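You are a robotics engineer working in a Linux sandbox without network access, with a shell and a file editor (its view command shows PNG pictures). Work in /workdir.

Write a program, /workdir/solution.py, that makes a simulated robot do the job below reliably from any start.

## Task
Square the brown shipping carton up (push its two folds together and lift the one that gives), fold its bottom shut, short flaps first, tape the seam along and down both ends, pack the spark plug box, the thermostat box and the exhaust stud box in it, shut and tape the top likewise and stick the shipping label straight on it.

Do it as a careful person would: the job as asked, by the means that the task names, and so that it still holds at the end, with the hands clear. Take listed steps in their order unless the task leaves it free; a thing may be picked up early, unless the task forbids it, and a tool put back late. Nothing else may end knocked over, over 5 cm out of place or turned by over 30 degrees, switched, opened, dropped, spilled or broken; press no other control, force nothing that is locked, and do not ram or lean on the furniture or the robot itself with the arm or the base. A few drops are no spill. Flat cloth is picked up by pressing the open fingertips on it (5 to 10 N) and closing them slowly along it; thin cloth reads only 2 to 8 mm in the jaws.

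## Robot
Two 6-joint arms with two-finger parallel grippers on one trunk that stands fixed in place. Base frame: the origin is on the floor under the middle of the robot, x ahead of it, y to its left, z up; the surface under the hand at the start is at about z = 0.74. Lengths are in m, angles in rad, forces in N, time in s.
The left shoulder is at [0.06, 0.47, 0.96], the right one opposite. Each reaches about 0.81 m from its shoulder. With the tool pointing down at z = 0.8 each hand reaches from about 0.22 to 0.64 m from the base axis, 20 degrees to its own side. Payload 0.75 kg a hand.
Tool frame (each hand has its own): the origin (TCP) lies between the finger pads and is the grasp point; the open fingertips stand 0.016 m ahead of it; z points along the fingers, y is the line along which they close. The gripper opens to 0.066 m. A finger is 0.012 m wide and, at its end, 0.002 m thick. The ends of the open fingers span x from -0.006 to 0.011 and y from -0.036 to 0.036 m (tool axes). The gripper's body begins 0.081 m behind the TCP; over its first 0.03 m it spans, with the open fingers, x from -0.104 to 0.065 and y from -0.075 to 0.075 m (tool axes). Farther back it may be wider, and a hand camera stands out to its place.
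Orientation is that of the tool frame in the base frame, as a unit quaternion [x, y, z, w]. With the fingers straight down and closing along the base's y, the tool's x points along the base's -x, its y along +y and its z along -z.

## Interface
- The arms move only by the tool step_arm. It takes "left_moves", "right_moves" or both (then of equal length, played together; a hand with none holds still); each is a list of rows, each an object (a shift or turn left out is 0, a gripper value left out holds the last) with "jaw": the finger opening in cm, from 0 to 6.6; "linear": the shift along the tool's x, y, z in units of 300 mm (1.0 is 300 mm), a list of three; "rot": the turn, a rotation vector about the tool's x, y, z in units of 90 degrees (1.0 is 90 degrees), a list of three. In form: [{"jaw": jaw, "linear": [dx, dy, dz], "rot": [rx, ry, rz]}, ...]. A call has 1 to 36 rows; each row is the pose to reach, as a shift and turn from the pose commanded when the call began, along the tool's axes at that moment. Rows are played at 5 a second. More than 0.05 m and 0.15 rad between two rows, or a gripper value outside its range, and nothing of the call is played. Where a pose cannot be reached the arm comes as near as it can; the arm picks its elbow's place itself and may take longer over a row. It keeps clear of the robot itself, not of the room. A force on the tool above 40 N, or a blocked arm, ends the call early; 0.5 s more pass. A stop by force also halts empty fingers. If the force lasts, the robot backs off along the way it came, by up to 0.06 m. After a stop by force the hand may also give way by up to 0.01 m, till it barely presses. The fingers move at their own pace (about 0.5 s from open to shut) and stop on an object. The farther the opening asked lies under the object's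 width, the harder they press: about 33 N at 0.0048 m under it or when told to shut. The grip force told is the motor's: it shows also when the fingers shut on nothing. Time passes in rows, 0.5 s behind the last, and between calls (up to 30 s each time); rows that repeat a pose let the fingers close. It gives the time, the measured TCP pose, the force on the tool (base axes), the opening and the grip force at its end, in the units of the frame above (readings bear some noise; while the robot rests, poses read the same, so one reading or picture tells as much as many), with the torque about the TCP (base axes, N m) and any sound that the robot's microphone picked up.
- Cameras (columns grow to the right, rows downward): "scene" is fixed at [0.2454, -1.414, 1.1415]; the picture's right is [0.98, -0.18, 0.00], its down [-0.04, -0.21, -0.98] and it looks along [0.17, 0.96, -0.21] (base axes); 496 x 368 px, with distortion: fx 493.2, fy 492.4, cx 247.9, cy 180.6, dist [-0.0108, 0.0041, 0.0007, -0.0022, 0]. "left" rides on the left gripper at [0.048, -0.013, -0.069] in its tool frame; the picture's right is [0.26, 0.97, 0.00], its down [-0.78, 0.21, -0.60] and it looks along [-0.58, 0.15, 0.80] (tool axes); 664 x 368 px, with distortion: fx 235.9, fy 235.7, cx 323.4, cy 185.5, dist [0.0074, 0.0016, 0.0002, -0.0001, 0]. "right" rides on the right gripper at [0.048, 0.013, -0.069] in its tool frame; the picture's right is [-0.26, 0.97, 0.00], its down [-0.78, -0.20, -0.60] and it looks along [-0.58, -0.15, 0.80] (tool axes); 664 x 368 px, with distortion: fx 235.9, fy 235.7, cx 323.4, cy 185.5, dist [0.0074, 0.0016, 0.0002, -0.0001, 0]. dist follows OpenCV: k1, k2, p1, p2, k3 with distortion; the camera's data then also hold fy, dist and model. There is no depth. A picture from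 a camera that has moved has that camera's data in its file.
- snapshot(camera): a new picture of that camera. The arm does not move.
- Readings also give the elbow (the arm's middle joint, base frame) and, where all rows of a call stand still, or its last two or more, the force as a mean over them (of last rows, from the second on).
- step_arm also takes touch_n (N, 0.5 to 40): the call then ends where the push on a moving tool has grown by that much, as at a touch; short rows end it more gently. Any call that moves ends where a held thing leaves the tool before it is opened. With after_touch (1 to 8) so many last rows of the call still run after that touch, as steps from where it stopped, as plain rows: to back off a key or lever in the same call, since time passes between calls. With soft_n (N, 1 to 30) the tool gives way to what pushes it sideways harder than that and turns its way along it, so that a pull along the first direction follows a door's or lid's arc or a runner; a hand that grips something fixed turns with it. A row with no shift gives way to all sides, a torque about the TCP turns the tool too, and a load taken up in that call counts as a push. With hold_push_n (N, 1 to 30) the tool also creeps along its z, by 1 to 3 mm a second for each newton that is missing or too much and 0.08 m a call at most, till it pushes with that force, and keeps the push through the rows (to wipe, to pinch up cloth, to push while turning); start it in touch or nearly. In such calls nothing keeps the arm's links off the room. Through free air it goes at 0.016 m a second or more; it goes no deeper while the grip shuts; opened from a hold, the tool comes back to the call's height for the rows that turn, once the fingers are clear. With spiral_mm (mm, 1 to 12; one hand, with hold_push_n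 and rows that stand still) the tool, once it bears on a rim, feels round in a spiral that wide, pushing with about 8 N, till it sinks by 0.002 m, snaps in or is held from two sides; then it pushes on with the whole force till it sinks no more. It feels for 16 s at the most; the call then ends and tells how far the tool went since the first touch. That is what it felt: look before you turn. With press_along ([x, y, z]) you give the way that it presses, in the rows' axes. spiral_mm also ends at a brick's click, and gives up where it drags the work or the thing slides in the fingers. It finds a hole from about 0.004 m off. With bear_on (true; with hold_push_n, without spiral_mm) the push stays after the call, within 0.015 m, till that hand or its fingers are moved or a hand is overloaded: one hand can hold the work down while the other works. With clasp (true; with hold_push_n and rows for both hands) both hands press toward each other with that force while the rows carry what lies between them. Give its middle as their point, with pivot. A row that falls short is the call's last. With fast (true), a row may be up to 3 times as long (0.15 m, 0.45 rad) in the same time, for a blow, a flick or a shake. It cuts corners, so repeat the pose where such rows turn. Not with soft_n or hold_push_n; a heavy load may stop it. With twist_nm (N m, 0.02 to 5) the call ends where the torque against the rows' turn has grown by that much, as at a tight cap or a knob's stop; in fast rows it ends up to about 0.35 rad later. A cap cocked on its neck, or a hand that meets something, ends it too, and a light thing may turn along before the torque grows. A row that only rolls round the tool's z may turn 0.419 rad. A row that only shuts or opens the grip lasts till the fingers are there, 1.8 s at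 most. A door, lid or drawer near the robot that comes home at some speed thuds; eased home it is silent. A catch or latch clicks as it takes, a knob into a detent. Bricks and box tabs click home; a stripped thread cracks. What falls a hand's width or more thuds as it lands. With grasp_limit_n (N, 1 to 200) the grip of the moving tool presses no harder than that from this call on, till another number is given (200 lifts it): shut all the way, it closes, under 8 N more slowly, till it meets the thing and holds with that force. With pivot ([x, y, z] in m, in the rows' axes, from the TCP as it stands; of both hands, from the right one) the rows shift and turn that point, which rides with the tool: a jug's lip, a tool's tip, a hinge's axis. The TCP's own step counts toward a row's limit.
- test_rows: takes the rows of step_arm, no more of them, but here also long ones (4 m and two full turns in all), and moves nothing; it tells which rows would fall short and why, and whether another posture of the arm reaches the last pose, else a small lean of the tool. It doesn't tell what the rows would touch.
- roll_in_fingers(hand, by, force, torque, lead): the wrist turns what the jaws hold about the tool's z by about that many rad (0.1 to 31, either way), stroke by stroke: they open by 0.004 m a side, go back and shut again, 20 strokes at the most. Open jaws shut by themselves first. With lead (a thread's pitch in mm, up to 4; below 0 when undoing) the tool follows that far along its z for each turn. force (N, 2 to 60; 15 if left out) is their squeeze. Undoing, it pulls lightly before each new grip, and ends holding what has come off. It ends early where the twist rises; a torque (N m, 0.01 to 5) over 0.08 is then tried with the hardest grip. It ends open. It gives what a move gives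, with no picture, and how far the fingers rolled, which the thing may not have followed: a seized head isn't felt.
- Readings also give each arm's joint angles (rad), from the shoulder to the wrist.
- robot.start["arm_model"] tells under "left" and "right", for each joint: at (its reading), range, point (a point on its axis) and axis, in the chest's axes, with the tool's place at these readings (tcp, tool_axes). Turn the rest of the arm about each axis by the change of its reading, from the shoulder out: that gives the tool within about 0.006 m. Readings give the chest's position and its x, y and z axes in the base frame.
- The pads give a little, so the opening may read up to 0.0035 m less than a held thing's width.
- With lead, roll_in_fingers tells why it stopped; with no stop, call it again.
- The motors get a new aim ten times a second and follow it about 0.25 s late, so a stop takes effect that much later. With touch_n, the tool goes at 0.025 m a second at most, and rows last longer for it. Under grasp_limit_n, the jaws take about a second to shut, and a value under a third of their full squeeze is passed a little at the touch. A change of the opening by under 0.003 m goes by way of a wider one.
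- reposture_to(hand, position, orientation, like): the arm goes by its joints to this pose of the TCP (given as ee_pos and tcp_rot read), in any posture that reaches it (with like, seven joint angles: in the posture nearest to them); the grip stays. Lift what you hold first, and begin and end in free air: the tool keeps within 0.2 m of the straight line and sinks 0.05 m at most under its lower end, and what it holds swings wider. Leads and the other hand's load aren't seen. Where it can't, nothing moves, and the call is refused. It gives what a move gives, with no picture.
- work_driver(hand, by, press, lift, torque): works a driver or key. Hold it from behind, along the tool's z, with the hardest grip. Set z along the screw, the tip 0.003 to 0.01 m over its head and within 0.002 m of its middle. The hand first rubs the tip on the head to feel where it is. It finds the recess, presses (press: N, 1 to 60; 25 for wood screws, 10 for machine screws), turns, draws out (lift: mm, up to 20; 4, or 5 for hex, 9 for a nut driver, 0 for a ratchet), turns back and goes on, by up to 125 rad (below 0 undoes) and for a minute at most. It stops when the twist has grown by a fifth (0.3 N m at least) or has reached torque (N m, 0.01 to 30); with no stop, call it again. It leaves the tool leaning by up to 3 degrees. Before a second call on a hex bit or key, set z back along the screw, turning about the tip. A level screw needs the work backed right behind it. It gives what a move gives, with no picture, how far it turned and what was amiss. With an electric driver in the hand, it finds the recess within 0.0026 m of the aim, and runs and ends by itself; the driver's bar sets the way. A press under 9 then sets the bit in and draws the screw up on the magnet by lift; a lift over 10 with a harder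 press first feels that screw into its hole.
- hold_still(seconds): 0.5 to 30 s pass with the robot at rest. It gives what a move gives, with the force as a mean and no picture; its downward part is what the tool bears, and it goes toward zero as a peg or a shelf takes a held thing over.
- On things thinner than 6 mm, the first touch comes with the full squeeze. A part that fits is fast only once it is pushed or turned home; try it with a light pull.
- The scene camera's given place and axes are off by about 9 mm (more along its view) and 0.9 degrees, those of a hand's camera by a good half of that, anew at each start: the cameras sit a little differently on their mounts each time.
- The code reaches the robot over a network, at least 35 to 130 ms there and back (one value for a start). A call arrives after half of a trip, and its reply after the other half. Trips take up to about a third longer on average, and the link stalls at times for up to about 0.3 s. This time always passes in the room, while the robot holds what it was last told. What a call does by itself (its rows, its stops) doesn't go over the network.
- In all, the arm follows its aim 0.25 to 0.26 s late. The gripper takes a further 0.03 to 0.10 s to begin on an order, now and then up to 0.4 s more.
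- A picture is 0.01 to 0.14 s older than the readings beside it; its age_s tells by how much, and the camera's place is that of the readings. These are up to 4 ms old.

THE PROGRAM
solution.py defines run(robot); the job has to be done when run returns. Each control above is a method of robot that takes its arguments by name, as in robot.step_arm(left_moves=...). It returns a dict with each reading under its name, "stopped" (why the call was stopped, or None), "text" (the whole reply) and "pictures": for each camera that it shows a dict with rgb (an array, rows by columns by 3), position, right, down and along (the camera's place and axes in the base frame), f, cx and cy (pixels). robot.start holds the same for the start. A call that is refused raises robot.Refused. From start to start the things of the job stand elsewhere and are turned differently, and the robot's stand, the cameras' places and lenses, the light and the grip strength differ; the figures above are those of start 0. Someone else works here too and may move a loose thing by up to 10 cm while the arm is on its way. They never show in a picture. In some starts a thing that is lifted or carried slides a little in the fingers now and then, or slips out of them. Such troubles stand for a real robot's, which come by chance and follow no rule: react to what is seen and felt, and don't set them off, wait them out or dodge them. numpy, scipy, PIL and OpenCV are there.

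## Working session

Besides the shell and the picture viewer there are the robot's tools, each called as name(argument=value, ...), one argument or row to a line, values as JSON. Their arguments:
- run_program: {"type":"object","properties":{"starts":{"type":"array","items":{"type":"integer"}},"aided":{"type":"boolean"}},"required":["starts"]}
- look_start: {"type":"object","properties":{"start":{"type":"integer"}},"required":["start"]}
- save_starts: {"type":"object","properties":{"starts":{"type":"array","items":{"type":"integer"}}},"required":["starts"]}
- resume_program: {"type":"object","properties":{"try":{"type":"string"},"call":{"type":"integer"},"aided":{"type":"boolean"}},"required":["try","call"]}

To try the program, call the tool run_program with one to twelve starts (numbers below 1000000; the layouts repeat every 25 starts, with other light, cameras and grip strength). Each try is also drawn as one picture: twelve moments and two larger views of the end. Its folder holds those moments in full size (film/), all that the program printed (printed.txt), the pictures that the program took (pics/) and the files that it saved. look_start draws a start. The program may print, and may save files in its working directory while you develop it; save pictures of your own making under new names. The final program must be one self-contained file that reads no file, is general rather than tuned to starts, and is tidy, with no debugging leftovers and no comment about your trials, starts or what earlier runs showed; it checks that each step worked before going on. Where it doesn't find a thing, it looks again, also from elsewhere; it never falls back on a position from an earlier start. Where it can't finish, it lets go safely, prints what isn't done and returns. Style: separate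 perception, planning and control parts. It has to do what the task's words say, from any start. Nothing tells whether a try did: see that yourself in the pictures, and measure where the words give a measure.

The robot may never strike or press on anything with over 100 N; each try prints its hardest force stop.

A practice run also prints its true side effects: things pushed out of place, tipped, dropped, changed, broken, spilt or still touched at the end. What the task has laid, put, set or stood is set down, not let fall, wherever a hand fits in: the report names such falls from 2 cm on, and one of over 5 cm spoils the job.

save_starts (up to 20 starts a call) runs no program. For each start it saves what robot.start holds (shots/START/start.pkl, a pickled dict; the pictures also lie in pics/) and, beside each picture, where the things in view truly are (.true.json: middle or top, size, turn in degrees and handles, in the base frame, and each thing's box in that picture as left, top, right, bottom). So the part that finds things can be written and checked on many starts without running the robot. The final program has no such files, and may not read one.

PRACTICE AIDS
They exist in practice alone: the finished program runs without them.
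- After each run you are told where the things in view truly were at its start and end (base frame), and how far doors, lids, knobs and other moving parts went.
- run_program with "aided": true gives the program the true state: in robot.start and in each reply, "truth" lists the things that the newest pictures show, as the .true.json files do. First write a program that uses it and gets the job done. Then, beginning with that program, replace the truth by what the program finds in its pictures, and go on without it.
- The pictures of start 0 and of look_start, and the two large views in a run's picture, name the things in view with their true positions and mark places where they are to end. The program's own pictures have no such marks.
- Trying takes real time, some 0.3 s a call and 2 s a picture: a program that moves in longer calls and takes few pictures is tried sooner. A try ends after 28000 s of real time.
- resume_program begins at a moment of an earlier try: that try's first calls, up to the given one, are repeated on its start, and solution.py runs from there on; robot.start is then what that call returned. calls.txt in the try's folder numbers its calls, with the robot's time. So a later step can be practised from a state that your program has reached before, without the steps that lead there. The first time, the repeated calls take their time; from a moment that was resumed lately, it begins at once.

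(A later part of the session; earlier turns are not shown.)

```bash
cd /workdir; cat dev/old3.py
```

```text
GRIP=tips_at(vec(-.172,.035,-.023),pointing(0,57*DEG))
GUN=Spheres([(0,0,z,.015) for z in(-.015,.015)],[(-.03,.012,z,.022) for z in(-.01,.01)],[(-.098+.027*np.cos(a),.06+.027*np.sin(a),0,.034) for a in np.arange(6)*np.pi/3],[(x,.035,0,.021) for x in np.arange(-.28,-.15,.028)])
def TK():return upright(true_carton())
def krep(t):
    K=TK();note(t,K.pose.p.round(3),'rv',(rot_vector(K.pose.R)/DEG).round(),'skew %.0f'%(K.skew/DEG),(K.flaps[0]/DEG).round().astype(int).tolist(),*[x for a in JOB.arms for x in(a.name[0],((a.pose.p-a.aim.p)*1e3).round(),a.force.round())])
def live():return SPY.t>400
def K_(J):
    if live():J.K=TK()
    return J.K
def obstacles(J):
    o=FIXTURES+J.K.panels()+list(J.goods.values())+[Block(on_table(.583,.198,-88*DEG,.037),(.12,.118,.075)),Block(on_table(.745,-.161,-90*DEG,.13),(.42,.19,.265))]
    return o+([GUN.at(J.G)] if not len(J.right.load.rows) else [])
def go(goals,speed=FAST,jaws=None,within=None):
    J=JOB;c=J.control
    for a,j in (jaws or {}).items():a.jaw=j
    for stage in plan_routes(J.arms,{a:g if isinstance(g,np.ndarray) else a.ready_for(g if isinstance(g,list) else [g]) for a,g in goals.items()},obstacles(J)):
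        c.travel(stage,speed,within=within)
BIAS={}
def push(paths,n=1,speed=SLOW):
    c=JOB.control;B={a:BIAS.get(a,np.zeros(3)) for a in paths}
    c.move({a:(lambda s,a=a:paths[a](s)+B[a]*(1 if n else 1-s)) for a in paths},speed)
    for a in paths:BIAS[a]=B[a]*(n>0)
    for k in range(n):
        for a in paths:BIAS[a]=np.clip(BIAS[a]+paths[a](1).p-a.pose.p,-.025,.025)
        c.move({a:paths[a](1)+BIAS[a] for a in paths},CREEP)
    if n:note('   left over',*[((a.pose.p-paths[a](1).p)*1e3).round() for a in paths])
def gunback(J):
    c=J.control;L,R=J.arms;L.load=Spheres();R.load=GUN.at(GRIP.inverse());K_(J)
    if not hasattr(J,'goods'):J.goods={n:true_box(n) for n in GOODS}
    P=J.G@GRIP
    go({L:rest_pose(L.chain),R:R.reach(P+.07*EZ,-1)},BRISK);c.move({R:P+.045*EZ},CREEP);st('over',R)
    try:c.move({R:P+.001*EZ},.012,touch_n=15)
    except Blocked:pass
    st('down',R);c.grip({R:.04});c.move({R:R.aim-.05*P.R[:,2]},SLOW);R.load=Spheres()
    go({R:rest_pose(R.chain)});c.look(R);note(SPY.T['red tape gun'])
def others(J,name):return [o for o in obstacles(J) if o is not J.goods.get(name)]
def pick(J,name,g):
    c=J.control;a=g.arm;P=g.pose
    go({a:[P+HOVER*EZ,P]},jaws={a:.066},within=.002);c.look(a);c.travel({a:P},SLOW,within=.0015);c.grip({a:0});note(name,'w',a.opening,g.tilt/DEG,rot_vector(g.box.pose.R.T@g.pose.R@g.hold.R.T)/DEG)
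    c.move({a:P+HOVER*EZ});del J.goods[name];a.load=Spheres([(0,y,0,.03) for y in(-.02,.02)]).at(g.hold.inverse())
def park(J):
    c=J.control;L,R=J.arms
    for name,spot in(('spark plug box',(.43,.27)),('exhaust stud box',(.40,.38))):
        b=J.goods[name];o=others(J,name);g=next(grasps([L],b,o))
        d=max((standing((*spot,y*DEG),b.size) for y in(0,180,20,200,340,160,60,240,90,270)),key=lambda d:min(.012,room(L,[d.pose@g.hold],o)))
        pick(J,name,g);P=d.pose@g.hold+.002*EZ
        go({L:[P+HOVER*EZ,P]},within=.002);c.look(L);c.move({L:P},SLOW);c.grip({L:.066});L.load=Spheres();c.move({L:P+.06*EZ});c.look(L)
        J.goods[name]=true_box(name) if live() else d;note(SPY.T[name])
def clasp(K,k,rho,tau,gap,v=0):
    W=K.wall(k);R=W.R@axes(EY,x=-EZ)@rot_z(rho*DEG)@rot_y(tau*DEG)
    return tips_at(W((0,-BOARD-gap-.004*abs(np.sin(tau*DEG)),v)),R)
def flip(J):
    c=J.control;L,R=J.arms;scene();K0=K_(J);WK={L:3,R:1};rho={L:-20,R:20}
    P=[K0.pose,on_table(.37,-.06,-90*DEG,.20)];P+=[P[1]@Pose(R=rot_x(-a*DEG)) for a in(60,120,180)]
    P+=[on_table(.36,.01,-90*DEG,h)@Pose(R=rot_x(np.pi)) for h in(.09,.052)];T=[30,25,8,-8,-25,-35,-35]
    def at(a,u,gap=-.007):
        k=min(int(u),len(P)-2);return clasp(Carton(P[k].toward(P[k+1],u-k),K0.skew),WK[a],rho[a],np.interp(u,range(len(P)),T),gap,-.015)
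    go({a:[at(a,0,.04)]+[at(a,u) for u in range(len(P))] for a in J.arms},jaws={L:.06,R:.06})
    c.travel({a:at(a,0,.008) for a in J.arms},SLOW,within=.002)
    for g in(.002,-.001,-.004,-.007):c.move({a:at(a,0,g) for a in J.arms},CREEP);krep(g)
    scene()
    for u,w,sp in((0,1,SLOW),(1,2.5,BRISK),(2.5,4,BRISK),(4,5,BRISK),(5,6,CREEP)):
        c.move({a:(lambda s,a=a:at(a,u+s*(w-u))) for a in J.arms},sp);scene();krep(w)
    c.move({a:at(a,6,.03)+.01*EZ for a in J.arms},SLOW);J.K=Carton(on_table(.36,.01,-90*DEG,.054));scene();krep('free')
def splay(J):
    c=J.control;L,R=J.arms;K=K_(J);WK={L:2,R:0}
    def at(a,ang,gap=0):
        return tips_at(K.flap(WK[a],0,ang*DEG)((0,.002+gap,.06)),pointing(K.pose.yaw+(np.pi if a is R else 0),55*DEG))
    go({a:[at(a,0,.02)+.04*EZ,at(a,-100)] for a in J.arms},jaws={L:.002,R:.002})
    c.travel({a:at(a,0,.02) for a in J.arms},SLOW,within=.002)
    A=[0,-50,-100,-20]
    for p,q in zip(A,A[1:]):
        push({a:(lambda s,a=a:at(a,p+s*(q-p))) for a in J.arms},q==-100);scene();krep(q)
    c.move({a:a.aim+.05*EZ for a in J.arms});J.K.flaps[0,[0,2]]=-45*DEG
def pack(J):
    c=J.control;L,R=J.arms
    go({R:viewpoint(R.chain,J.K.pose.p,.33,pointing(80*DEG,60*DEG))},jaws={R:.066})
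    for name in PACKING:
      for attempt in range(4):
        c.look(R);K=K_(J);b=J.goods[name];g,P=plan_packing([L],b,name,K,others(J,name))
        try:
            pick(J,name,g)
            go({L:[P+.16*EZ,P]},within=.002);c.look(L);c.travel({L:P+.06*EZ},BRISK,within=.002);c.move({L:P+.002*EZ},SLOW);scene();krep('down')
        except Blocked:
            L.load=Spheres();J.goods[name]=b;go({L:[g.pose+.2*EZ]},jaws={L:.066});c.look(L);J.goods[name]=true_box(name);note(SPY.T[name]);continue
        c.grip({L:b.size[0]+.008});L.load=Spheres();c.move({L:[P-.025*P.R[:,2],P+.16*EZ]});c.look(L);krep('out');note(K_(J).pose.local(SPY.T[name]['centre']),SPY.T[name]['yaw']);break
    c.look(R)
def shorts(J):
    c=J.control;L,R=J.arms;K0=K_(J);WK={L:3,R:1}
    def hand(a,ang,gap=0):
        K=K0;W=K.wall(WK[a])
        r=np.interp(ang,[0,45,90,150],[.055,.055,.04,.034]);dip=np.interp(ang,[0,90,130],[45,70,85])
        return tips_at(K.flap(WK[a],0,ang*DEG)((0,-BOARD-.002-gap,r)),pointing(heading(W.R[:,1]),dip*DEG,-a.chain.side*90*DEG))
    go({a:[hand(a,0,.035),hand(a,90),hand(a,158)] for a in J.arms},jaws={L:.002,R:.002})
    c.travel({a:hand(a,0,gap=.01) for a in J.arms},SLOW,within=.002)
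    A=[0,90,158,70]
    for p,q in zip(A,A[1:]):
        push({a:(lambda s,a=a:hand(a,p+s*(q-p))) for a in J.arms},2 if q>p else 0);krep(q)
    c.move({a:a.aim-.06*a.aim.R[:,2] for a in J.arms});scene();krep('end');J.K.flaps[0,[1,3]]=88*DEG
def carry(J,P1):
    c=J.control;L,R=J.arms;scene();K0=K_(J);WK={L:3,R:1};rho={L:-10,R:20};P1=Pose((*P1.p[:2],K0.pose.p[2]+.003),P1.R)
    def at(a,s,gap=-.003):return clasp(Carton(K0.pose.toward(P1,s),K0.skew),WK[a],rho[a],35,gap,-.005)
    go({a:[at(a,0,.04),at(a,0),at(a,1),at(a,1,.03)] for a in J.arms},jaws={L:.06,R:.06})
    c.travel({a:at(a,0,.01) for a in J.arms},SLOW,within=.002);c.move({a:at(a,0) for a in J.arms},CREEP);krep('clasped')
    c.move({a:(lambda s,a=a:at(a,s)) for a in J.arms},SLOW);scene();krep('moved')
    c.move({a:at(a,1,.03) for a in J.arms},SLOW);J.K.pose=P1;krep('free')
def turnA(J):carry(J,on_table(.36,.01,-75*DEG))
def toB(J):carry(J,on_table(.36,-.17,-59*DEG))
def longs(J):
    c=J.control;L,R=J.arms;scene();K=K_(J);WK={L:2,R:0};az=K.pose.yaw
    def hand(a,ang,gap=0):
        RR=pointing(az-np.interp(ang,[0,70],[22,10])*DEG,40*DEG,-90*DEG) if a is L else pointing(az+90*DEG,60*DEG)
        return tips_at(K.flap(WK[a],0,ang*DEG)((0,-BOARD-.005-gap,np.interp(ang,[-60,-45,0],[.09,.075,.058]))),RR)
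    a0=-60 if K.flaps[0,0]<-.3 else -10
    go({a:[hand(a,a0)+.05*EZ,hand(a,a0),hand(a,0),hand(a,100)] for a in J.arms},jaws={L:.002,R:.066})
    c.travel({a:hand(a,a0) for a in J.arms},SLOW,within=.002);scene()
    A=[a0,-35,0,45,100,40]
    for p,q in zip(A,A[1:]):
        c.move({a:(lambda s,a=a:hand(a,p+s*(q-p))) for a in J.arms},SLOW);krep(q)
        if q in(-35,100):scene()
    c.move({a:a.aim+.04*EZ for a in J.arms});J.K.flaps[0,[0,2]]=40*DEG;scene();krep('left')
def true_gun():
    R=JOB.right;g=SPY.T['red tape gun'];P=R.pose@JOB.grip.inverse()
    c,h=np.array(g['centre']),np.array(g['handles'][0]);a=P.R@unit((.0934,.017,0));b=unit(c-h)
    RR=rot(np.cross(a,b))@P.R;return Pose((c+h)/2-RR@vec(-.1425-.0467,.053-.0085,0),RR)
def gunat(x,z,lean):return JOB.S@Pose((x,0,z),axes(-EY,-EZ)@rot_z(lean*DEG))@JOB.grip
def trep(t):
    J=JOB;L,R=J.arms;K=TK();G=true_gun();S=Pose(K.pose.p+(LONG_CREASE+BOARD)*EZ,K.pose.R);u=G.R[:,0]@S.R
    note(t,'K',(J.S.local(S.p)*1e3).round(),'true',(S.local(G.p)*1e3).round(),'lean',(np.arcsin(u[:2])/DEG).round(),'Fr',(R.force@S.R).round())
def gunpick(J):
    c=J.control;L,R=J.arms;scene();K=K_(J);J.S=Pose(K.pose.p+(LONG_CREASE+BOARD)*EZ,rot_z(K.pose.yaw));J.grip=GRIP
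    go({R:Pose((.42,-.49,1.0),pointing(0,100*DEG)),L:rest_pose(L.chain)},jaws={R:.04,L:.066});c.look(R);g=SPY.T['red tape gun']
    G=J.G=on_table(*g['centre'][:2],g['yaw']*DEG,.029)@Pose((.1425,-.053,0));P=G@GRIP
    go({R:R.reach(P-.06*P.R[:,2],-1)});c.look(R);c.travel({R:P},SLOW,within=.001);c.grip({R:0});c.look(R)
    c.move({R:R.aim+.06*EZ},SLOW);R.load=GUN.at(GRIP.inverse());c.look(R)
    go({R:R.reach(gunat(.16,-.05,16),-1)},BRISK,within=.002);scene();c.look(R);trep('near')
    if live():J.grip=true_gun().inverse()@R.pose
def tapeA(J):
    c=J.control;L,R=J.arms;S=J.S
    def left(x,z):return S@Pose(vec(x,0,z)-pointing(0,42*DEG)@vec(.011,0,.016),pointing(0,42*DEG))
    go({L:[left(-.06,.075),left(-.06,0)]},within=.002);c.look(L)
    c.move({L:left(-.06,0)},SLOW);c.grip({L:.04});BIAS.clear();push({L:lambda s:left(-.06,-.003)},3);trep('held')
    c.travel({R:gunat(.133,-.066,16)},SLOW,within=.002);trep('ready')
    for p in((.100,-.056,13),(.100,-.003,13),(.105,.012,15),(.100,.018,15),(.090,.014,15),(.085,-.005,15),(.01,-.006,15)):
        c.move({R:gunat(*p)},CREEP);trep(p)
    scene();c.look(L)
    def left(z):return S@tips_at(vec(-.07,.062,z),pointing(-45*DEG,30*DEG,180*DEG))
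    c.move({L:L.aim+.02*EZ-.03*L.aim.R[:,2]},SLOW);J.K.flaps[0]=90*DEG;go({L:[left(.02),left(0)]},jaws={L:.002},within=.002);BIAS.clear();push({L:lambda s:left(.02-.02*s)},3);trep('side');scene()
    for p in((-.04,-.006,28),(-.09,-.006,50)):c.move({R:gunat(*p)},SLOW);trep(p)
    scene()
def tapeB(J):
    c=J.control;L,R=J.arms
    for p in((-.115,-.006,57),(-.126,0,60),(-.116,-.006,63),(-.106,-.012,65),(-.106,-.024,66),(-.106,-.036,66),(-.106,-.048,66)):
        c.move({R:gunat(*p)},CREEP);trep(p)
        if p[1]<-.03:scene()
def tapeC(J):
    c=J.control;L,R=J.arms
    for p in((-.106,-.05,58),(-.106,-.052,50),(-.106,-.055,42),(-.16,-.06,42)):
        c.move({R:gunat(*p)},CREEP);trep(p)
def ends(J):
    c=J.control;L,R=J.arms;S=J.S
    c.move({R:gunat(-.16,.04,28)});c.move({L:L.aim+.02*EZ});gunback(J)
    go({L:viewpoint(L.chain,S((-.11,0,-.04)),.2,pointing(S.yaw,60*DEG)),R:viewpoint(R.chain,S((.11,0,-.04)),.2,pointing(S.yaw+np.pi-.4,65*DEG))});c.look(L);c.look(R)
def label1(J):
    c=J.control;L,R=J.arms;t=SPY.T['shipping label'];note(t);F=J.F=Pose(t['centre'],rot_z((t['yaw']+90)*DEG))
    def at(x,z=0,dip=14):return F@Pose(vec(x,0,z)-pointing(0,dip*DEG,90*DEG)@FINGERTIP,pointing(0,dip*DEG,90*DEG))
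    go({L:[at(-.08,.008),at(-.035)],R:viewpoint(R.chain,F((-.04,0,0)),.33,pointing(55*DEG,45*DEG))},jaws={L:.03},within=.002);c.look(L);c.look(R)
    c.travel({L:at(-.035)},SLOW,within=.001);c.look(L);c.look(R)
    c.grip({L:0});note(L.opening);c.look(L);c.look(R);note(SPY.T['shipping label'])
    for p in((-.045,.003),(-.075,.01),(-.12,.02),(-.15,.05)):
        c.move({L:at(*p)},CREEP)
    scene()
def label2(J):
    c=J.control;L,R=J.arms;scene();K=K_(J);S=Pose(K.pose.p+(LONG_CREASE+BOARD)*EZ,rot_z(K.pose.yaw))@Pose((0,.039,0))
    def at(x,z,dip=21):return S@tips_at(vec(x,0,z),pointing(0,dip*DEG,90*DEG))
    def rt(x,z):return S@tips_at(vec(x,0,z+.003),pointing(np.pi,60*DEG))
    def rep(t):
        scene();l=SPY.T['shipping label'];note(t,(S.local(l['centre'])*1e3).round(),l['yaw']+90-S.yaw/DEG,l['tilt'],l['foot_top_z'],(S.local(R.pose(FINGERTIP))*1e3).round(),R.force,TK().pose.p-K.pose.p)
    go({L:[at(-.022,.06),at(-.035,.005)],R:[rt(.1,.08),rt(-.04,0)]},BRISK,jaws={R:.045},within=.001);c.look(R);c.look(L);rep('hover')
    c.move({L:at(-.022,.045)},CREEP);rep('touch')
    c.move({L:[at(-.031,.025),at(-.035,.008)]},CREEP);rep('low');c.look(R)
    c.travel({R:rt(.035,.015)},within=.002);c.move({R:rt(.035,-.002)},CREEP);rep('pressed')
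    c.move({R:rt(.01,-.002)},CREEP);rep('wiped')
    c.move({L:at(-.035,.012)},CREEP,jaws={L:.008});rep('open');c.move({L:at(-.07,.016)},CREEP);rep('out');c.move({L:at(-.15,.04)});rep('away')
    c.move({R:rt(-.044,-.002)},CREEP);rep('wiped');c.move({R:[rt(-.044,.02),rt(.1,.08)]});c.look(R);rep('done')
```

```bash
cd /workdir; cat dev/old2.py
```

```text
def wall():
    return SPY.T['right wall']['now'] if SPY.T['right wall']['n']>=SPY.T['left wall']['n'] else SPY.T['left wall']['now']
def gunrep(t):
    R=JOB.right;g=SPY.T['red tape gun'];P=R.pose@GRIP.inverse()
    note(t,'fresh' if g['n']==SPY.n else 'old','c',(P.local(g['centre'])*1e3).round(),'h',(P.local(g['handles'][0])*1e3).round(),g['yaw'],g['tilt'],'w',R.opening,'F',R.force,'dq',((R.reading-R.goal)*1e3).round())
    for k,v in SPY.T.items():
        if 'tape' in k and k!='red tape gun' and v['n']==SPY.n:note(v)
GRIP=tips_at(vec(-.19,.035,-.022),pointing(0,90*DEG))
def gunpick(J):
    c=J.control;L,R=J.arms;G=on_table(.404,-.486,10*DEG,.029)@Pose((.1425,-.053,0));J.G=G
    c.travel({R:Swing(G@GRIP+.1*EZ)},jaws={R:.045})
    c.travel({R:G@GRIP},SLOW,within=.001);gunrep('at');c.look(R)
    c.grip({R:0});gunrep('shut')
    c.move({R:R.aim+.02*EZ},CREEP);gunrep('2cm')
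    c.move({R:R.aim+.15*EZ},SLOW);scene();c.look(R);gunrep('up');SPY.hold_still(seconds=4);gunrep('later')
def gunlay(J):
    c=J.control;L,R=J.arms;S=on_table(.42,-.17,0,.0122)
    def gun(x,z,lean):return S@Pose((x,0,z),axes(-EY,-EZ)@rot_z(lean*DEG))@GRIP
    c.queue({R:R.aim+.12*EZ});c.travel({R:Swing(gun(.08,.06,20))},BRISK,within=.002);scene();gunrep('vertical')
    c.travel({L:Swing(tips_at(vec(.42,-.03,.79),pointing(-85*DEG,45*DEG)))});c.look(L)
    c.move({L:tips_at(vec(.42,-.06,.746),pointing(-85*DEG,45*DEG))},SLOW);st('',L)
    for z in(.025,.012,.005):c.move({R:gun(.08,z,20)},CREEP);gunrep(z)
    scene();c.look(L)
    for x in(.07,.05,.02,-.02,-.06):c.move({R:gun(x,.005,20)},CREEP);gunrep(x);angles()
    scene();c.look(L);gunrep('')
    for z in(.02,.04,.07):c.move({R:gun(x,z,20)},CREEP);gunrep(z)
    scene();c.look(L);gunrep('');angles()

def sq5(J):
    c=J.control;L,R=J.arms;C=J.C=J.calibration.carton;az=C.yaw;K=vec(-.001,0,.016);W=.055
    sg=np.sign(pointing(az+np.pi,1,90*DEG)[2,1]);up=vec(.004,sg*(W/2+.001),.016);lo=vec(.004,-sg*W/2,.016)
    def right(p,dip=69,pt=lo):
        RR=pointing(az+np.pi,dip*DEG,90*DEG);return Pose(C(p)-RR@pt,RR)
    def left(p,dip=67):
        RL=pointing(az,dip*DEG);return Pose(C(p)-RL@K,RL)
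    def rep(t):note(t,(C.local(L.pose(K))*1e3).round(1),(C.local(R.pose(lo))*1e3).round(1),(C.local(R.pose(up))*1e3).round(),*[(a.force@C.R).round() for a in J.arms],'wall',wall(),(C.local(SPY.T['carton']['centre'])*1e3).round(),SPY.T['carton']['yaw'])
    H=FLAT_HALF
    c.travel({L:Swing(left((-H-.012,0,.1))),R:Swing(right((H+.014,0,.12)))},jaws={L:0.06,R:W})
    c.travel({L:left((-H-.012,0,.015)),R:right((H+.014,0,.015))},BRISK,within=.001)
    c.move({L:left((-H-.010,0,.001)),R:right((H+.014,0,-.003))},CREEP);rep('table')
    zl,zr=C.local(L.pose(K))[2],C.local(R.pose(lo))[2]+.008
    c.move({L:left((-H-.002,0,zl-.0005))},CREEP)
    c.travel({R:right((H+.007,0,zr))},CREEP,within=.0007);rep('ready')
    c.move({R:right((H-.004,0,zr))},CREEP);rep('touch')
    for d,z in ((10,2),(15,5),(20,8),(25,10)):
        c.move({R:right((H-d*1e-3,0,zr+z*1e-3))},CREEP);rep(d)
        if wall()>4:break
    if wall()<=4:raise Failure('shut')
    piv=vec(FLAT_HALF-WIDTH,0,BOARD)
    def notch(a):return piv+WIDTH*vec(np.cos(a*DEG),0,np.sin(a*DEG))+vec(np.interp(a,[6,30,60,90],[-d*1e-3,-.008,-.003,0]),0,np.interp(a,[6,30,60],[-.001,-.003,-.006]))
    def arc(a):return right(notch(a),np.interp(a,[6,60],[69,55]))
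    A=vec(6,20,45,75,94)
    for a,b in zip(A,A[1:]):
        c.move({R:lambda s:arc(a+s*(b-a)),L:left((-H-.002,0,zl+np.interp(b,[6,45,100],[-.0005,.002,.003])),np.interp(b,[6,45,100],[67,47,41]))},SLOW);rep('arc %.0f'%b)
def over5(J):
    c=J.control;L,R=J.arms;C=J.C;az=C.yaw;K=vec(-.001,0,.016);W=.055;piv=vec(FLAT_HALF-WIDTH,0,BOARD)
    sg=np.sign(pointing(az+np.pi,1,90*DEG)[2,1]);up=vec(.004,sg*(W/2+.001),.016);lo=vec(.004,-sg*W/2,.016)
    def right(p,dip=69,pt=lo):
        RR=pointing(az+np.pi,dip*DEG,90*DEG);return Pose(C(p)-RR@pt,RR)
    def rep(t):note(t,(C.local(R.pose(lo))*1e3).round(1),(C.local(R.pose(up))*1e3).round(),((R.pose.p-R.aim.p)@C.R*1e3).round(),(R.force@C.R).round(),'wall',wall(),(C.local(SPY.T['carton']['centre'])*1e3).round(),SPY.T['carton']['yaw'])
    def top(a,press,shift=0):return right(piv+WIDTH*vec(np.cos(a*DEG),0,np.sin(a*DEG))+vec(shift-W,0,BOARD-press),np.interp(a,[94,110],[92,100]),up)
    p=C.local(R.aim(lo))
    c.move({R:lambda s:right(p,55+s*31)},SLOW);rep('land')
    c.move({R:top(94,.015)},CREEP);rep('press');scene()
    c.move({L:L.aim-.1*L.aim.R[:,2]},SLOW);rep('left off')
    A=vec(94,110,130,110,90,70);S=[0,0,.02,.02,.02,.02];Pr=[.015,.015,.008,.004,.002,0]
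    for k in range(5):c.move({R:lambda s:top(*[np.interp(k+s,range(6),X) for X in(A,Pr,S)])},SLOW);rep(A[k+1])
    c.move({R:R.aim+.06*EZ},SLOW);rep('up')
    scene();SPY.hold_still(seconds=5);angles()
def clasp_hand(K,k,u,v,tau,gap,flip=1):
    sg=1 if k==3 else -1;W=K.wall(k)
    R=K.pose.R@axes(vec(sg*np.cos(tau),-np.sin(tau),0),x=-EY*flip)
    return Pose(W((u*-sg,-BOARD-gap-.005*abs(R[:,0]@W.R[:,1]),v))-R@vec(.004,0,.016),R)
def krep(t):
    K=true_carton();note(t,K.pose.p.round(3),'rv',(rot_vector(K.pose.R)/DEG).round(),'skew %.0f'%(K.skew/DEG),(K.flaps/DEG).round().astype(int).tolist(),*[x for a in JOB.arms for x in(a.name[0],((a.pose.p-a.aim.p)*1e3).round(),a.force.round())])
def stand1(J):
    c=J.control;L,R=J.arms;K0=true_carton();WK={L:3,R:1};U={L:-.018,R:.032}
    c.travel({a:Swing(clasp_hand(K0,WK[a],U[a],0,30*DEG,.07)+.08*EZ) for a in J.arms},jaws={L:.06,R:.06})
    c.travel({a:clasp_hand(K0,WK[a],U[a],0,30*DEG,.012) for a in J.arms},BRISK,within=.002);K0=true_carton();krep('near')
    for g in(-.003,-.009,-.015):c.move({a:clasp_hand(K0,WK[a],U[a],0,30*DEG,g) for a in J.arms},CREEP);krep('clasp')
    scene();c.look(L);c.look(R)
    P0=K0.pose;P1=on_table(.41,-.08,-90*DEG,.127)
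    def at(s):
        K=Carton(P0.toward(P1,s),K0.skew);low=min(b.corners[:,2].min() for b in K.panels())
        K.pose=K.pose+(TABLE+.02-low)*EZ;return K
    c.move({a:a.aim+.02*EZ for a in J.arms},SLOW);krep('lift')
    for k in range(3):
        c.move({a:(lambda s,a=a:clasp_hand(at((k+s)/3),WK[a],U[a],0,30*DEG*(1-(k+s)/3),-.015)) for a in J.arms},BRISK);krep('turn');scene()
    c.move({a:a.aim-.02*EZ for a in J.arms},CREEP);krep('down')
    c.move({a:a.aim-.04*a.aim.R[:,2] for a in J.arms},SLOW);krep('free');scene()
def guntest(J):
    global GRIP
    c=J.control;L,R=J.arms
    c.travel({a:a.aim+.05*EZ for a in J.arms});J.rest(L,R)
    for x,z,d in ((-.176,-.023,70),(-.172,-.023,63),(-.184,-.025,85)):
        c.travel({R:Swing(Pose((.42,-.49,1.0),pointing(0,100*DEG)))},jaws={R:.04});c.look(R);g=SPY.T['red tape gun']
        G=on_table(*g['centre'][:2],g['yaw']*DEG,.029)@Pose((.1425,-.053,0));GRIP=tips_at(vec(x,.035,z),pointing(0,d*DEG))
        P=G@GRIP;note(x,z,d)
        c.travel({R:P-.06*P.R[:,2]});c.travel({R:P},SLOW,within=.001);c.grip({R:0});gunrep('shut')
        c.move({R:R.aim+.12*EZ},SLOW);scene();c.look(R);gunrep('up');SPY.hold_still(seconds=6);gunrep('later')
        c.move({R:P},SLOW);c.grip({R:.04});gunrep('back');c.move({R:P-.06*P.R[:,2]})
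def pinch(K,k,end,x,depth,slant,angle):
    F=K.flap(k,end,angle);R=axes(vec(np.sin(slant),0,-np.cos(slant)),x=EX)
    return F@tips_at(vec(x,-BOARD/2,FLAP-depth),R)
def stand2(J):
    c=J.control;L,R=J.arms;K0=true_carton()
    def hold(K,a):return pinch(K,2,0,-.02,.03,48*DEG,a*DEG)
    P=hold(K0,-12)
    c.travel({R:Swing(P-.06*P.R[:,2]+.06*EZ),L:Swing(rest_pose(L.chain))},jaws={R:.04})
    c.queue({R:P-.06*P.R[:,2]-.005*EZ});c.travel({R:P},SLOW,within=.002);krep('near');scene()
    c.grip({R:0});krep('pinched');note(R.opening)
    P0=K0.pose;P1=on_table(.37,-.035,-86*DEG,.127)
    def at(s):
        K=Carton(P0.toward(P1,s),K0.skew);low=min(b.corners[:,2].min() for b in K.panels())
        K.pose=K.pose+(TABLE+.012*min(1,s*2)-low)*EZ;return hold(K,-12*max(0,1-4*s))
    for k in range(2):c.move({R:lambda s:at((k+s)/2)},BRISK);krep('turn');scene()
    c.move({R:R.aim-.013*EZ},CREEP);krep('down')
    c.grip({R:.04});c.move({R:R.aim-.08*R.aim.R[:,2]});krep('free');scene()
def short1(J):
    c=J.control;L,R=J.arms;K0=true_carton();WK={L:3,R:1};J.K=K0
    def hand(a,ang,r=.06,gap=0,dip=50,y=0):
        K=Carton(K0.pose@Pose(R=rot_z(np.interp(ang,[0,70],[0,-.32*(np.pi/2-K0.skew)]))),np.interp(ang,[0,70],[K0.skew,np.pi/2]));W=K.wall(WK[a])
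        return Pose(K.flap(WK[a],0,ang*DEG)((y,-BOARD-.005-gap,r))-pointing(heading(W.R[:,1]),dip*DEG)@FINGERTIP,pointing(heading(W.R[:,1]),dip*DEG))
    dip=lambda ang:np.interp(ang,[0,90,120],[35,50,55])
    c.travel({a:Swing(hand(a,0,gap=.04,dip=35)+.02*EZ) for a in J.arms},jaws={L:.06,R:.06})
    c.travel({a:hand(a,0,gap=.008,dip=35) for a in J.arms},SLOW,within=.002)
    A=[0,30,60,90,20,115,30]
    for p,q in zip(A,A[1:]):
        c.move({a:(lambda s,a=a:hand(a,p+s*(q-p),dip=dip(p+s*(q-p)))) for a in J.arms},SLOW);krep(q)
        if q in(90,20,115):scene()
    scene();c.look(L);c.look(R)
def short2(J):
    c=J.control;L,R=J.arms;K0=true_carton();WK={L:3,R:1}
    def hand(a,ang,gap=0):
        K=Carton(K0.pose@Pose(R=rot_z(np.interp(ang,[0,70],[0,-.25*(np.pi/2-K0.skew)]))),np.interp(ang,[0,70],[K0.skew,np.pi/2]));W=K.wall(WK[a])
        r=np.interp(ang,[0,45,90,150],[.055,.055,.04,.034]);dip=np.interp(ang,[0,90,130],[45,70,85])
        RR=pointing(heading(W.R[:,1]),dip*DEG,-a.chain.side*90*DEG)
        return Pose(K.flap(WK[a],0,ang*DEG)((0,-BOARD-.002-gap,r))-RR@FINGERTIP,RR)
    c.travel({a:Swing(hand(a,0,gap=.05)+.04*EZ) for a in J.arms},jaws={L:.002,R:.002})
    c.travel({a:hand(a,0,gap=.01) for a in J.arms},SLOW,within=.002)
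    A=[0,90,158,70]
    for p,q in zip(A,A[1:]):
        try:push({a:(lambda s,a=a:hand(a,p+s*(q-p))) for a in J.arms},2 if q>p else 0);krep(q)
        except Blocked:krep('blocked');break
        if q==90:K0=true_carton()
        if q in(130,70):scene()
    c.move({a:a.aim-.1*a.aim.R[:,2] for a in J.arms});scene();krep('end')
def long1(J):
    c=J.control;L,R=J.arms;K=true_carton();WK={L:0,R:2}
    def hand(a,ang,gap=0):
        F=K.flap(WK[a],0,ang*DEG);W=K.wall(WK[a])
        RR=pointing(heading(W.R[:,0])+np.interp(ang,[0,70],[25,10] if a is L else [0,-10])*DEG,48*DEG,-a.chain.side*90*DEG)
        return Pose(F((0,-BOARD-.005-gap,.058))-RR@FINGERTIP,RR)
    c.travel({a:Swing(hand(a,0,gap=.02)+.045*EZ) for a in J.arms},jaws={L:.002,R:.002})
    c.travel({a:hand(a,0,gap=.012) for a in J.arms},SLOW,within=.002)
    A=[0,10,20,30,45,70,96,20]
    for p,q in zip(A,A[1:]):
        c.move({a:(lambda s,a=a:hand(a,p+s*(q-p))) for a in J.arms},SLOW);krep(q)
        if q in(20,88):scene()

BIAS={}
def push(paths,n=1,speed=SLOW):
    c=JOB.control;B={a:BIAS.get(a,np.zeros(3)) for a in paths}
    c.move({a:(lambda s,a=a:paths[a](s)+B[a]*(1 if n else 1-s)) for a in paths},speed)
    for a in paths:BIAS[a]=B[a]*(n>0)
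    for k in range(n):
        for a in paths:BIAS[a]=np.clip(BIAS[a]+paths[a](1).p-a.pose.p,-.025,.025)
        c.move({a:paths[a](1)+BIAS[a] for a in paths},CREEP)
    if n:note('   left over',*[((a.pose.p-paths[a](1).p)*1e3).round() for a in paths])
def shift1(J):
    c=J.control;L,R=J.arms;K0=true_carton()
    def hold(K):return pinch(K,0,0,0,.025,-30*DEG,0)
    P=hold(K0);P1=on_table(.385,-.10,-60*DEG,.128)
    c.travel({R:Swing(P+.05*EZ),L:Swing(rest_pose(L.chain))},jaws={R:.04})
    c.travel({R:P},SLOW,within=.002);c.grip({R:0})
    c.move({R:lambda s:hold(Carton(K0.pose.toward(P1,s),K0.skew))});c.grip({R:.04});c.move({R:R.aim+.05*EZ});scene();krep('shifted');J.K=Carton(P1)
def long2(J):
    c=J.control;L,R=J.arms;K=true_carton() if SPY.t>100 else J.K;WK={L:2,R:0};az=K.pose.yaw
    def hand(a,ang,gap=0):
        F=K.flap(WK[a],0,ang*DEG)
        RR=pointing(az-np.interp(ang,[0,70],[22,10])*DEG,40*DEG,-90*DEG) if a is L else pointing(az+90*DEG,60*DEG)
        return Pose(F((0,-BOARD-.005-gap,.058))-RR@FINGERTIP,RR)
    c.travel({a:Swing(hand(a,0,gap=.025)+.045*EZ) for a in J.arms},jaws={L:.002,R:.066})
    c.travel({a:hand(a,0,gap=.012) for a in J.arms},SLOW,within=.002)
    A=[0,15,45,70,100,20]
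    for p,q in zip(A,A[1:]):
        c.move({a:(lambda s,a=a:hand(a,p+s*(q-p))) for a in J.arms},SLOW);krep(q)
        if q in(15,100):scene()
    c.travel({a:a.aim+.05*EZ for a in J.arms});J.rest(L,R)
GRIP=tips_at(vec(-.172,.035,-.023),pointing(0,57*DEG))
def gunpick2(J):
    c=J.control;L,R=J.arms
    c.travel({R:Swing(Pose((.42,-.49,1.0),pointing(0,100*DEG)))},jaws={R:.04});c.look(R);g=SPY.T['red tape gun']
    G=J.G=on_table(*g['centre'][:2],g['yaw']*DEG,.029)@Pose((.1425,-.053,0));P=G@GRIP
    c.travel({R:R.chain.solve(Pose(P.p+vec(-.01,0,.09),pointing(G.yaw,40*DEG)),-1)});st('repostured',R);c.travel({R:P-.05*P.R[:,2]});c.travel({R:P},SLOW,within=.001);c.grip({R:0});gunrep('shut')
    c.move({R:R.aim+.05*EZ},SLOW);gunrep('up');c.move({R:vec(-10,-15,140,30,-22,20)*DEG});gunrep('via');scene()
    c.move({R:Swing(on_table(.50,-.27,-70*DEG,.20)@Pose(R=axes(-EY,-EZ)@rot_z(10*DEG))@GRIP)});scene();gunrep('vertical')
def tape1(J):
    c=J.control;L,R=J.arms;K=true_carton() if SPY.t>100 else J.K;az=K.pose.yaw;S=Pose(K.pose.p+(LONG_CREASE+BOARD)*EZ,rot_z(az))
    def gun(x,z,lean):return S@Pose((x,0,z),axes(-EY,-EZ)@rot_z(lean*DEG))@GRIP
    def left(x,z):return S@Pose(vec(x,0,z)-pointing(0,42*DEG)@vec(.011,0,.016),pointing(0,42*DEG))
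    def rep(t):
        krep(t);note('     roller',(S.local((R.pose@GRIP.inverse()).p)*1e3).round(1),[k for k in SPY.T if 'tape' in k][1:])
    c.travel({L:Swing(left(-.01,.08))},jaws={L:.066});c.travel({L:left(-.01,.055)},SLOW,within=.002)
    c.move({L:left(-.01,-.012)},SLOW);rep('held');scene()
    c.travel({R:gun(.145,-.05,10)},within=.002);rep('near');scene();c.look(L);gunrep('')
    for p in((.126,-.05,10),(.121,-.05,10),(.121,-.03,10),(.121,-.007,10),(.116,.003,10),(.105,.007,10),(.08,.007,10),(.05,.007,10)):
        c.move({R:gun(*p)},CREEP);rep(p)
        if p[:2] in((.121,-.007),(.05,.007)):scene();c.look(L)
    c.move({R:gun(-.02,.007,12),L:left(-.085,-.010)},CREEP);rep('slide');scene();c.look(L);gunrep('')
def true_gun():
    R=JOB.right;g=SPY.T['red tape gun'];P=R.pose@JOB.grip.inverse()
    c,h=np.array(g['centre']),np.array(g['handles'][0]);a=P.R@unit((.0934,.017,0));b=unit(c-h)
    RR=rot(np.cross(a,b))@P.R;return Pose((c+h)/2-RR@vec(-.1425-.0467,.053-.0085,0),RR)
def gunat(x,z,lean):return JOB.S@Pose((x,0,z),axes(-EY,-EZ)@rot_z(lean*DEG))@JOB.grip
def trep(t):
    J=JOB;L,R=J.arms;K=true_carton();G=true_gun();S=Pose(K.pose.p+(LONG_CREASE+BOARD)*EZ,K.pose.R);u=G.R[:,0]@S.R
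    note(t,'K',(J.S.local(S.p)*1e3).round(),(rot_vector(J.S.R.T@S.R)/DEG).round(),'true',(S.local(G.p)*1e3).round(),'lean',(np.arcsin(u[:2])/DEG).round(),'Fr',(R.force@S.R).round(),'dq',((R.reading-R.goal)*1e3).round(),R.opening,'Fl',L.force.round()[2])
def tape2(J):
    c=J.control;L,R=J.arms;K=true_carton() if SPY.t>100 else J.K;az=K.pose.yaw;S=J.S=Pose(K.pose.p+(LONG_CREASE+BOARD)*EZ,rot_z(az));J.grip=GRIP
    def left(x,z):return S@Pose(vec(x,0,z)-pointing(0,42*DEG)@vec(.011,0,.016),pointing(0,42*DEG))
    c.travel({L:Swing(left(-.03,.08))},jaws={L:.066});c.travel({L:left(-.03,.055)},SLOW,within=.002)
    c.move({L:left(-.03,0)},SLOW);c.grip({L:.04});push({L:lambda s:left(-.03,-.003)},3);trep('held')
    c.travel({R:gunat(.15,-.05,10)},within=.002);scene();trep('near')
    if SPY.t>100:J.grip=true_gun().inverse()@R.pose
def tape2b(J):
    c=J.control;L,R=J.arms
    c.travel({R:gunat(.135,-.062,6)},SLOW,within=.002);trep('ready')
    for p in((.100,-.062,4),(.100,-.03,4),(.100,-.003,4),(.105,.012,6),(.100,.018,6),(.088,.016,8),(.085,-.005,10),(.04,-.006,10)):
        c.move({R:gunat(*p)},CREEP);trep(p)
        if p[:2] in((.088,.016),(.04,-.006)):scene()
def tape3(J):
    c=J.control;L,R=J.arms;S=J.S
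    def left(z):RR=pointing(-40*DEG,45*DEG,-90*DEG);return S@tips_at(vec(-.03,.062,z),RR)
    c.move({L:L.aim+.03*EZ},SLOW);c.move({L:left(.03)},jaws={L:.002});c.travel({L:left(.015)},within=.002);BIAS.clear();push({L:lambda s:left(.015-.018*s)},3);trep('side');scene()
    for p in((0,-.006,15),(-.04,-.006,25),(-.09,-.006,42)):c.move({R:gunat(*p)},SLOW);trep(p)
    scene()
def tape4(J):
    c=J.control;L,R=J.arms
    for p in((-.112,-.004,48),(-.124,.0,49),(-.118,-.014,50),(-.102,-.02,52),(-.102,-.04,52),(-.102,-.06,52)):
        c.move({R:gunat(*p)},CREEP);trep(p)
        if p[1]<-.03:scene()
def tape5(J):
    c=J.control;L,R=J.arms
    for p in((-.102,-.06,45),(-.102,-.06,38),(-.105,-.06,30),(-.11,-.065,22),(-.135,-.065,22),(-.16,-.065,22)):
        c.move({R:gunat(*p)},CREEP);trep(p);scene()
def cutA(J):
    c=J.control;L,R=J.arms;S=J.S
    c.move({R:gunat(-.112,-.002,18)},SLOW);trep('edge')
    def at(r,a,lean):a*=DEG;return gunat(-.113-r*np.cos(a)-.0095*np.sin(a),-.002-r*np.sin(a)+.0095*np.cos(a),lean)
    for p in((.012,0,15),(.07,25,10),(.07,40,5),(.07,50,5),(.07,58,5),(.07,66,5),(.07,74,5),(.07,82,5),(.075,86,0)):
        c.move({R:at(*p)},CREEP*1.5);trep(p)
        if p[1]>0:scene()
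    c.move({R:gunat(-.17,-.03,0)},SLOW);trep('off');c.move({R:gunat(-.15,.06,10)});scene();c.move({R:gunat(.08,.06,10)})
    c.move({L:L.aim+.05*EZ});c.travel({L:Swing(viewpoint(L.chain,S((-.11,0,-.02)),.22,pointing(S.yaw-.3,55*DEG)))});c.look(L);scene()
```

```bash
cd /workdir; cat dev/lib.py dev/ed.py dev/w1.py dev/w2.py dev/w3.py dev/dry.py dev/dry0.py dev/lg.py; ls runs | tail -8; ls worlds shots
```

```text
import pickle,glob,sys,os,time
sys.path.insert(0,'/workdir')
from mont import mont
exec(compile(''.join(open(f).read() for f in sorted(glob.glob('/workdir/src/*.py'))),'/workdir/solution.py','exec'))
np.set_printoptions(precision=4,suppress=True,linewidth=220)
def note(*a):print(*a)
START=pickle.load(open('/workdir/shots/0/start.pkl','rb'))
CH={h:Chain(h,START) for h in('left','right')};LC,RC=CH['left'],CH['right']
def rundir(d):return sorted(glob.glob(f'/workdir/runs/{d}*'))[0] if not os.path.isdir(f'/workdir/runs/{d}') else f'/workdir/runs/{d}'
def load(d):return pickle.load(open(rundir(d)+'/log.pkl','rb'))
def truth(r):return {x['name'].replace('brown shipping ','').replace('carton ',''):x for x in r.get('truth',[])}
class Fixed:
    white=None;name='scene'
    def __init__(s,p):
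        U,_,V=np.linalg.svd(np.c_[p['right'],p['down'],p['along']]);s.P=Pose(p['position'],U@V);s.white=vec(0.03,-.15)
    def camera(s,r,e=None):return s.P
def views(d,scene=False):
    L=load(d);ch={h:Chain(h,START) for h in CH};o=[];T={}
    for h in ch:ch[h].errors=np.r_[L[-1]['errors'][h],0,0,0][:15];ch[h].white=L[-1]['white'][h]
    for e in L:
        T={**T,**{k:dict(x,n=e['n']) for k,x in truth(e['r']).items()}}
        for h,p in e['r']['pictures'].items():
            if h=='scene' and not scene:continue
            v=View(p,Fixed(p),None) if h=='scene' else View(p,ch[h],six(e['state'][h+'_joint angles']))
            v.n=e['n'];v.T=T;v.state=e['state'];v.raw=p['rgb'];v.chains=ch;o.append(v)
    return o
def img(v,s=1,g=.8):return cv2.resize((255*(v.raw[...,::-1]/255.)**g).astype(np.uint8),None,fx=s,fy=s,interpolation=cv2.INTER_CUBIC)
def draw(im,v,P,col=(0,0,255),closed=True,pose=None):
    s=im.shape[1]/v.size[0];cv2.polylines(im,[np.round(np.clip((v.project(P,pose)+.5)*s-.5,-1e4,1e4)*16).astype(np.int32)],closed,col,1,cv2.LINE_AA,4)
def drawblock(im,v,b,col=(0,0,255)):
    c=b.corners
    for f in([0,1,3,2],[4,5,7,6],[0,1,5,4],[2,3,7,6]):draw(im,v,c[f],col)
exec(open('/workdir/dev/truth.py').read())
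def feas(ch,poses):
    o=[]
    for b in(1,-1):
        Q=[ch.solve(p,b) for p in poses]
        if any(q is None for q in Q):o.append('%d: fail %s'%(b,''.join('x' if q is None else '.' for q in Q)));continue
        Q=np.array(Q);sp=[np.linalg.norm(ch.links(q)[1]-ch.shoulder) for q in Q]
        o.append('%d: span %.2f-%.2f '%(b,min(sp),max(sp))+' '.join('%d..%d'%(a,c) for a,c in zip(Q.min(0)[3:]/DEG,Q.max(0)[3:]/DEG))+' jump %d'%(np.abs(np.diff(Q,axis=0)).max()/DEG if len(Q)>1 else 0))
    return ' | '.join(o)
def steps(d):
    T={}
    for e in load(d):
        T={**T,**{k:dict(x,n=e['n']) for k,x in truth(e['r']).items()}};e['T']=T
        e['tool']={h:CH[h].tool(six(e['state'][h+'_joint angles'])+e['errors'][h][:6])+np.r_[e['errors'][h],0,0,0][12:15] for h in CH}
        yield e
def crop(v,P,half=.1,size=330,blocks=(),pts=()):
    c=v.project(P);z=v.pose.local(P)[2];s=size/2/(half*v.focal[0]/z);M=np.float32([[s,0,size/2-s*c[0]],[0,s,size/2-s*c[1]]])
    im=cv2.warpAffine(img(v,1,.7),M,(size,size),flags=cv2.INTER_CUBIC)
    f=lambda X:np.round(np.clip(v.project(X)*s+M[:,2],-3e3,3e3)*16).astype(np.int32)
    for b in blocks:
        for k in([0,1,3,2],[4,5,7,6],[0,1,5,4],[2,3,7,6]):cv2.polylines(im,[f(b.corners[k])],True,(0,255,0),1,cv2.LINE_AA,4)
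    for p in pts:cv2.polylines(im,[cv2.convexHull(f(p))],True,(255,0,0),1,cv2.LINE_AA,4)
    return im
def views43(s,true=False):
    V=views('043_start%d'%s);TR={(s,h):x for s,h,x,q in pickle.load(open('/tmp/cal2.pkl','rb'))}
    for c,e in zip(V[0].chains.values(),pickle.load(open('/tmp/cal3.pkl','rb'))[s]):c.errors=TR[s,c.name] if true else e
    return V
def perr(P,Q,per=2*np.pi):return None if P is None else '%d,%d,%.1f'%(*((P.p-Q.p)[:2]*1e3).round(),wrap(P.yaw-Q.yaw,per)/DEG)
def pmap(f,it):
    from multiprocessing import Pool
    cv2.setNumThreads(0);return Pool(2).map(f,it,1)
def true_feeder(T):t=T['label feeder'];return on_table(*t['centre'][:2],(t['yaw']+90)*DEG)
def table_gun(T):g=T['red tape gun'];return on_table(*g['centre'][:2],g['yaw']*DEG,.029)@Pose((.1425,-.053,0))
import json
def start_truth(s):
    T={}
    for f in glob.glob('/workdir/shots/%d/pics/*.true.json'%s):
        j=json.load(open(f));j=j if isinstance(j,list) else next(v for v in j.values() if isinstance(v,list))
        T.update(truth({'truth':j}))
    return T
def sub(f,*pairs):
    f='/workdir/'+f;s=open(f).read()
    for a,b in zip(pairs[::2],pairs[1::2]):
        assert a in s,(f,a);s=s.replace(a,b)
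    open(f,'w').write(s)
def cut(f,a,b,new):
    f='/workdir/'+f;s=open(f).read();i=s.index(a);j=s.index(b,i+1) if b else len(s);open(f,'w').write(s[:i]+new+s[j:])
exec(open('/workdir/dev/lib.py').read())
def job(s):
    V=views43(s,True);T=V[-1].T;W=World();W.table=find_table(V);W.leaflet=find_leaflet(V);W.feeder=true_feeder(T);W.gun=table_gun(T);W.goods={n:true_box(n,T) for n in GOODS}
    best=max(V,key=lambda v:sum(1 for x in v.T.values() if x['n']==v.n and 'now' in x));K=true_carton(best.T);W.flat=on_table(*K.pose.p[:2],K.pose.yaw);W.carton=lying_carton(W.flat,2*DEG)
    pickle.dump(W,open('/workdir/worlds/%d.pkl'%s,'wb'));return W.leaflet and W.leaflet.pose((-.03,0,-.15))[:2].round(2)
print(*pmap(job,range(12)))
exec(open('/workdir/dev/lib.py').read())
def pl(P):return '(%.2f %.2f %d)'%(*P.p[:2],round(P.yaw/DEG))
def job(s):
    W=pickle.load(open('/workdir/worlds/%d.pkl'%s,'rb'));arms=[Arm(n,START) for n in CH];F=W.fixtures;o='%d '%s;t0=time.time()
    me=lambda M:','.join('%.1f'%min(1,m.merit(F)) for m in M).replace('1.0','1')
    try:
        B,mb=plan_taping_station(arms,W.table,F);o+='B'+pl(B)+me(mb)
        A,ma=plan_folding_station(arms,W.table,F,B);o+=' A'+pl(A)+me(ma)
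        ms=plan_squaring(arms,W.table,F,W.flat,A);o+=' flat'+pl(W.flat)+'>'+pl(ms[-2].flat)+me(ms)
        ml=plan_labelling(arms,[f for f in F if f is not F[-2]],LABEL.at(W.feeder).pose,upright_carton(B,False).folded(np.pi/2,np.pi/2));o+=' label %s %d '%(ml[0].arm.name[0],round(ml[0].askew/DEG))+me(ml)+' %.0fs'%(time.time()-t0)
        for k in range(7 if os.environ.get('PARK') else 0):
            p=plan_clearing(arms,W,mb+ma+ms,A)
            if not p:break
            o+='\n    '*(k==0)+' %s %s t%d %s'%(p[0][:2],p[1].arm.name[0],round(p[1].tilt/DEG),pl(p[2].pose));W.goods[p[0]]=p[2]
    except Failure as e:o+=' FAIL %s'%e
    return o+' %.0fs'%(time.time()-t0)
print(*pmap(job,list(map(int,sys.argv[1:])) or sorted(int(f[:-4]) for f in os.listdir('/workdir/worlds'))),sep='\n')
exec(open('/workdir/dev/lib.py').read())
arms=L,R=[Arm(n,START) for n in CH];A=on_table(.36,.02,-75*DEG)
f=lambda e:'  x' if e<-9 else '%3d'%(e/DEG)
for yaw in(-75,-83,-90,-100):
    for x in(.34,.38,.42,.46):
        o=''
        for y in(-.16,-.2,-.24):
            C=on_table(x,y,yaw*DEG);S=Squaring(arms,C);o+=' |'+f(S.postures[L][0])+f(S.postures[R][0])+' :'
            for a,sl in((L,48),(L,35),(R,48),(R,30)):
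                T=Standing(a,lying_carton(C@Pose(.025*EX),SPRUNG_BACK),A,sl*DEG);o+=f(T.postures[a][0])+'/%-3d'%(T.volume.gaps(ROBOT_STAND).min()*1e3)
        print(yaw,x,o)
for x,y,yaw in product((.36,.42),(-.14,-.17,-.2),(-55,-59,-64,-70)):
    o=''
    for tall in(0,1):
        B=on_table(x,y,yaw*DEG);K=upright_carton(B,tall);T=Taping(arms,K);c=carrying(arms,K,B)
        o+=' |'+f(T.postures[L][0])+f(T.steadying.postures[L][0])+f(T.postures[R][0])+f(c.postures[L][0])+f(c.postures[R][0])
    print(x,y,yaw,o)
import os,sys,pickle
os.makedirs('/tmp/dry',exist_ok=True);os.chdir('/tmp/dry');open('out.txt','w')
G={'__name__':'sol'};exec(compile(open('/workdir/solution.py').read(),'/workdir/solution.py','exec'),G)
import numpy as np
d,ck=G['RESUME'];L=pickle.load(open(f'/workdir/runs/{d}/log.pkl','rb'))
class Fake:
    Refused=RuntimeError
    start=dict({k:v for k,v in L[-1]['state'].items() if 'reach' not in k},pictures={})
    t=1.
    def step_arm(s,**k):
        r=dict(s.start);s.t+=0.6+0.2*len(k.get('left_moves',[]));r['time_s']=s.t;r['stopped']=None
        for a in G['JOB'].arms:
            r[a.name+'_joint angles']=list(np.insert(a.goal,2,0));r[a.name+'_gripper_width']=max(a.jaw,float(os.environ.get('W',0.003)))
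        return r
    hold_still=reposture_to=step_arm
    def snapshot(s,camera):
        for e in L[::-1]:
            if camera in e['r']['pictures']:return dict(pictures=e['r']['pictures'])
        return dict(pictures=pickle.load(open('/workdir/shots/0/start.pkl','rb'))['pictures'])
G['run'](Fake());o=open('out.txt').read();o=''.join(l+'\n' for l in o.split('\n') if 'text taken' not in l and l);print(o[o.index('Traceback'):][-900:] if 'Traceback' in o else o[-int(os.environ.get('N',40)):])
if os.environ.get('Q'):
    for e in G['SPY'].log:
        if e['kind']=='step_arm':print(e['n'],*[np.degrees(q).round().astype(int) for q in e['aim'].values()])
import os,sys,pickle
os.makedirs('/tmp/dry',exist_ok=True);os.chdir('/tmp/dry');open('out.txt','w')
G={'__name__':'sol'};exec(compile(open('/workdir/solution.py').read(),'/workdir/solution.py','exec'),G)
import numpy as np
L=[e for e in pickle.load(open(f'/workdir/runs/006_start14/log.pkl','rb')) if e['kind']=='snapshot'];L=L+L
class Fake:
    Refused=RuntimeError
    start=pickle.load(open('/workdir/shots/14/start.pkl','rb'))
    def step_arm(s,**k):return dict(L[0]['state'],pictures={},stopped=None)
    hold_still=reposture_to=step_arm
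    def snapshot(s,camera):
        while camera not in L[0]['r']['pictures']:L.pop(0)
        return dict(pictures=L.pop(0)['r']['pictures'])
G['run'](Fake());print(open('out.txt').read()[-600:])
import sys,glob,pickle,numpy as np
np.set_printoptions(suppress=True,linewidth=200)
d=sorted(glob.glob('/workdir/runs/'+(sys.argv[1] if sys.argv[1]!='-' else '')+'*'))[-1]
a,b=int(sys.argv[2]),int(sys.argv[3])
for e in pickle.load(open(d+'/log.pkl','rb')):
    if a<=e['n']<=b and e['kind']!='snapshot':
        s=e['state']
        print(e['n'],e['kind'][:4],len(e['args'].get('left_moves',[])),*[x for n in (sys.argv[4:] or ('left','right')) for x in(n[0],np.degrees(np.delete(s[n+'_joint angles'],2)).round().astype(int),np.round(s[n+'_wrist_force']).astype(int),((np.delete(s[n+'_joint angles'],2)+e['errors'][n][:6]-e['aim'][n])*1e3).round().astype(int))])
043_start2
043_start3
043_start4
043_start5
043_start6
043_start7
043_start8
043_start9
shots:
0
1
10
11
12
13
14
15
16
17
18
19
2
20
21
22
23
24
3
4
5
6
7
8
9

worlds:
0.pkl
1.pkl
10.pkl
11.pkl
2.pkl
3.pkl
4.pkl
5.pkl
6.pkl
7.pkl
8.pkl
9.pkl
```

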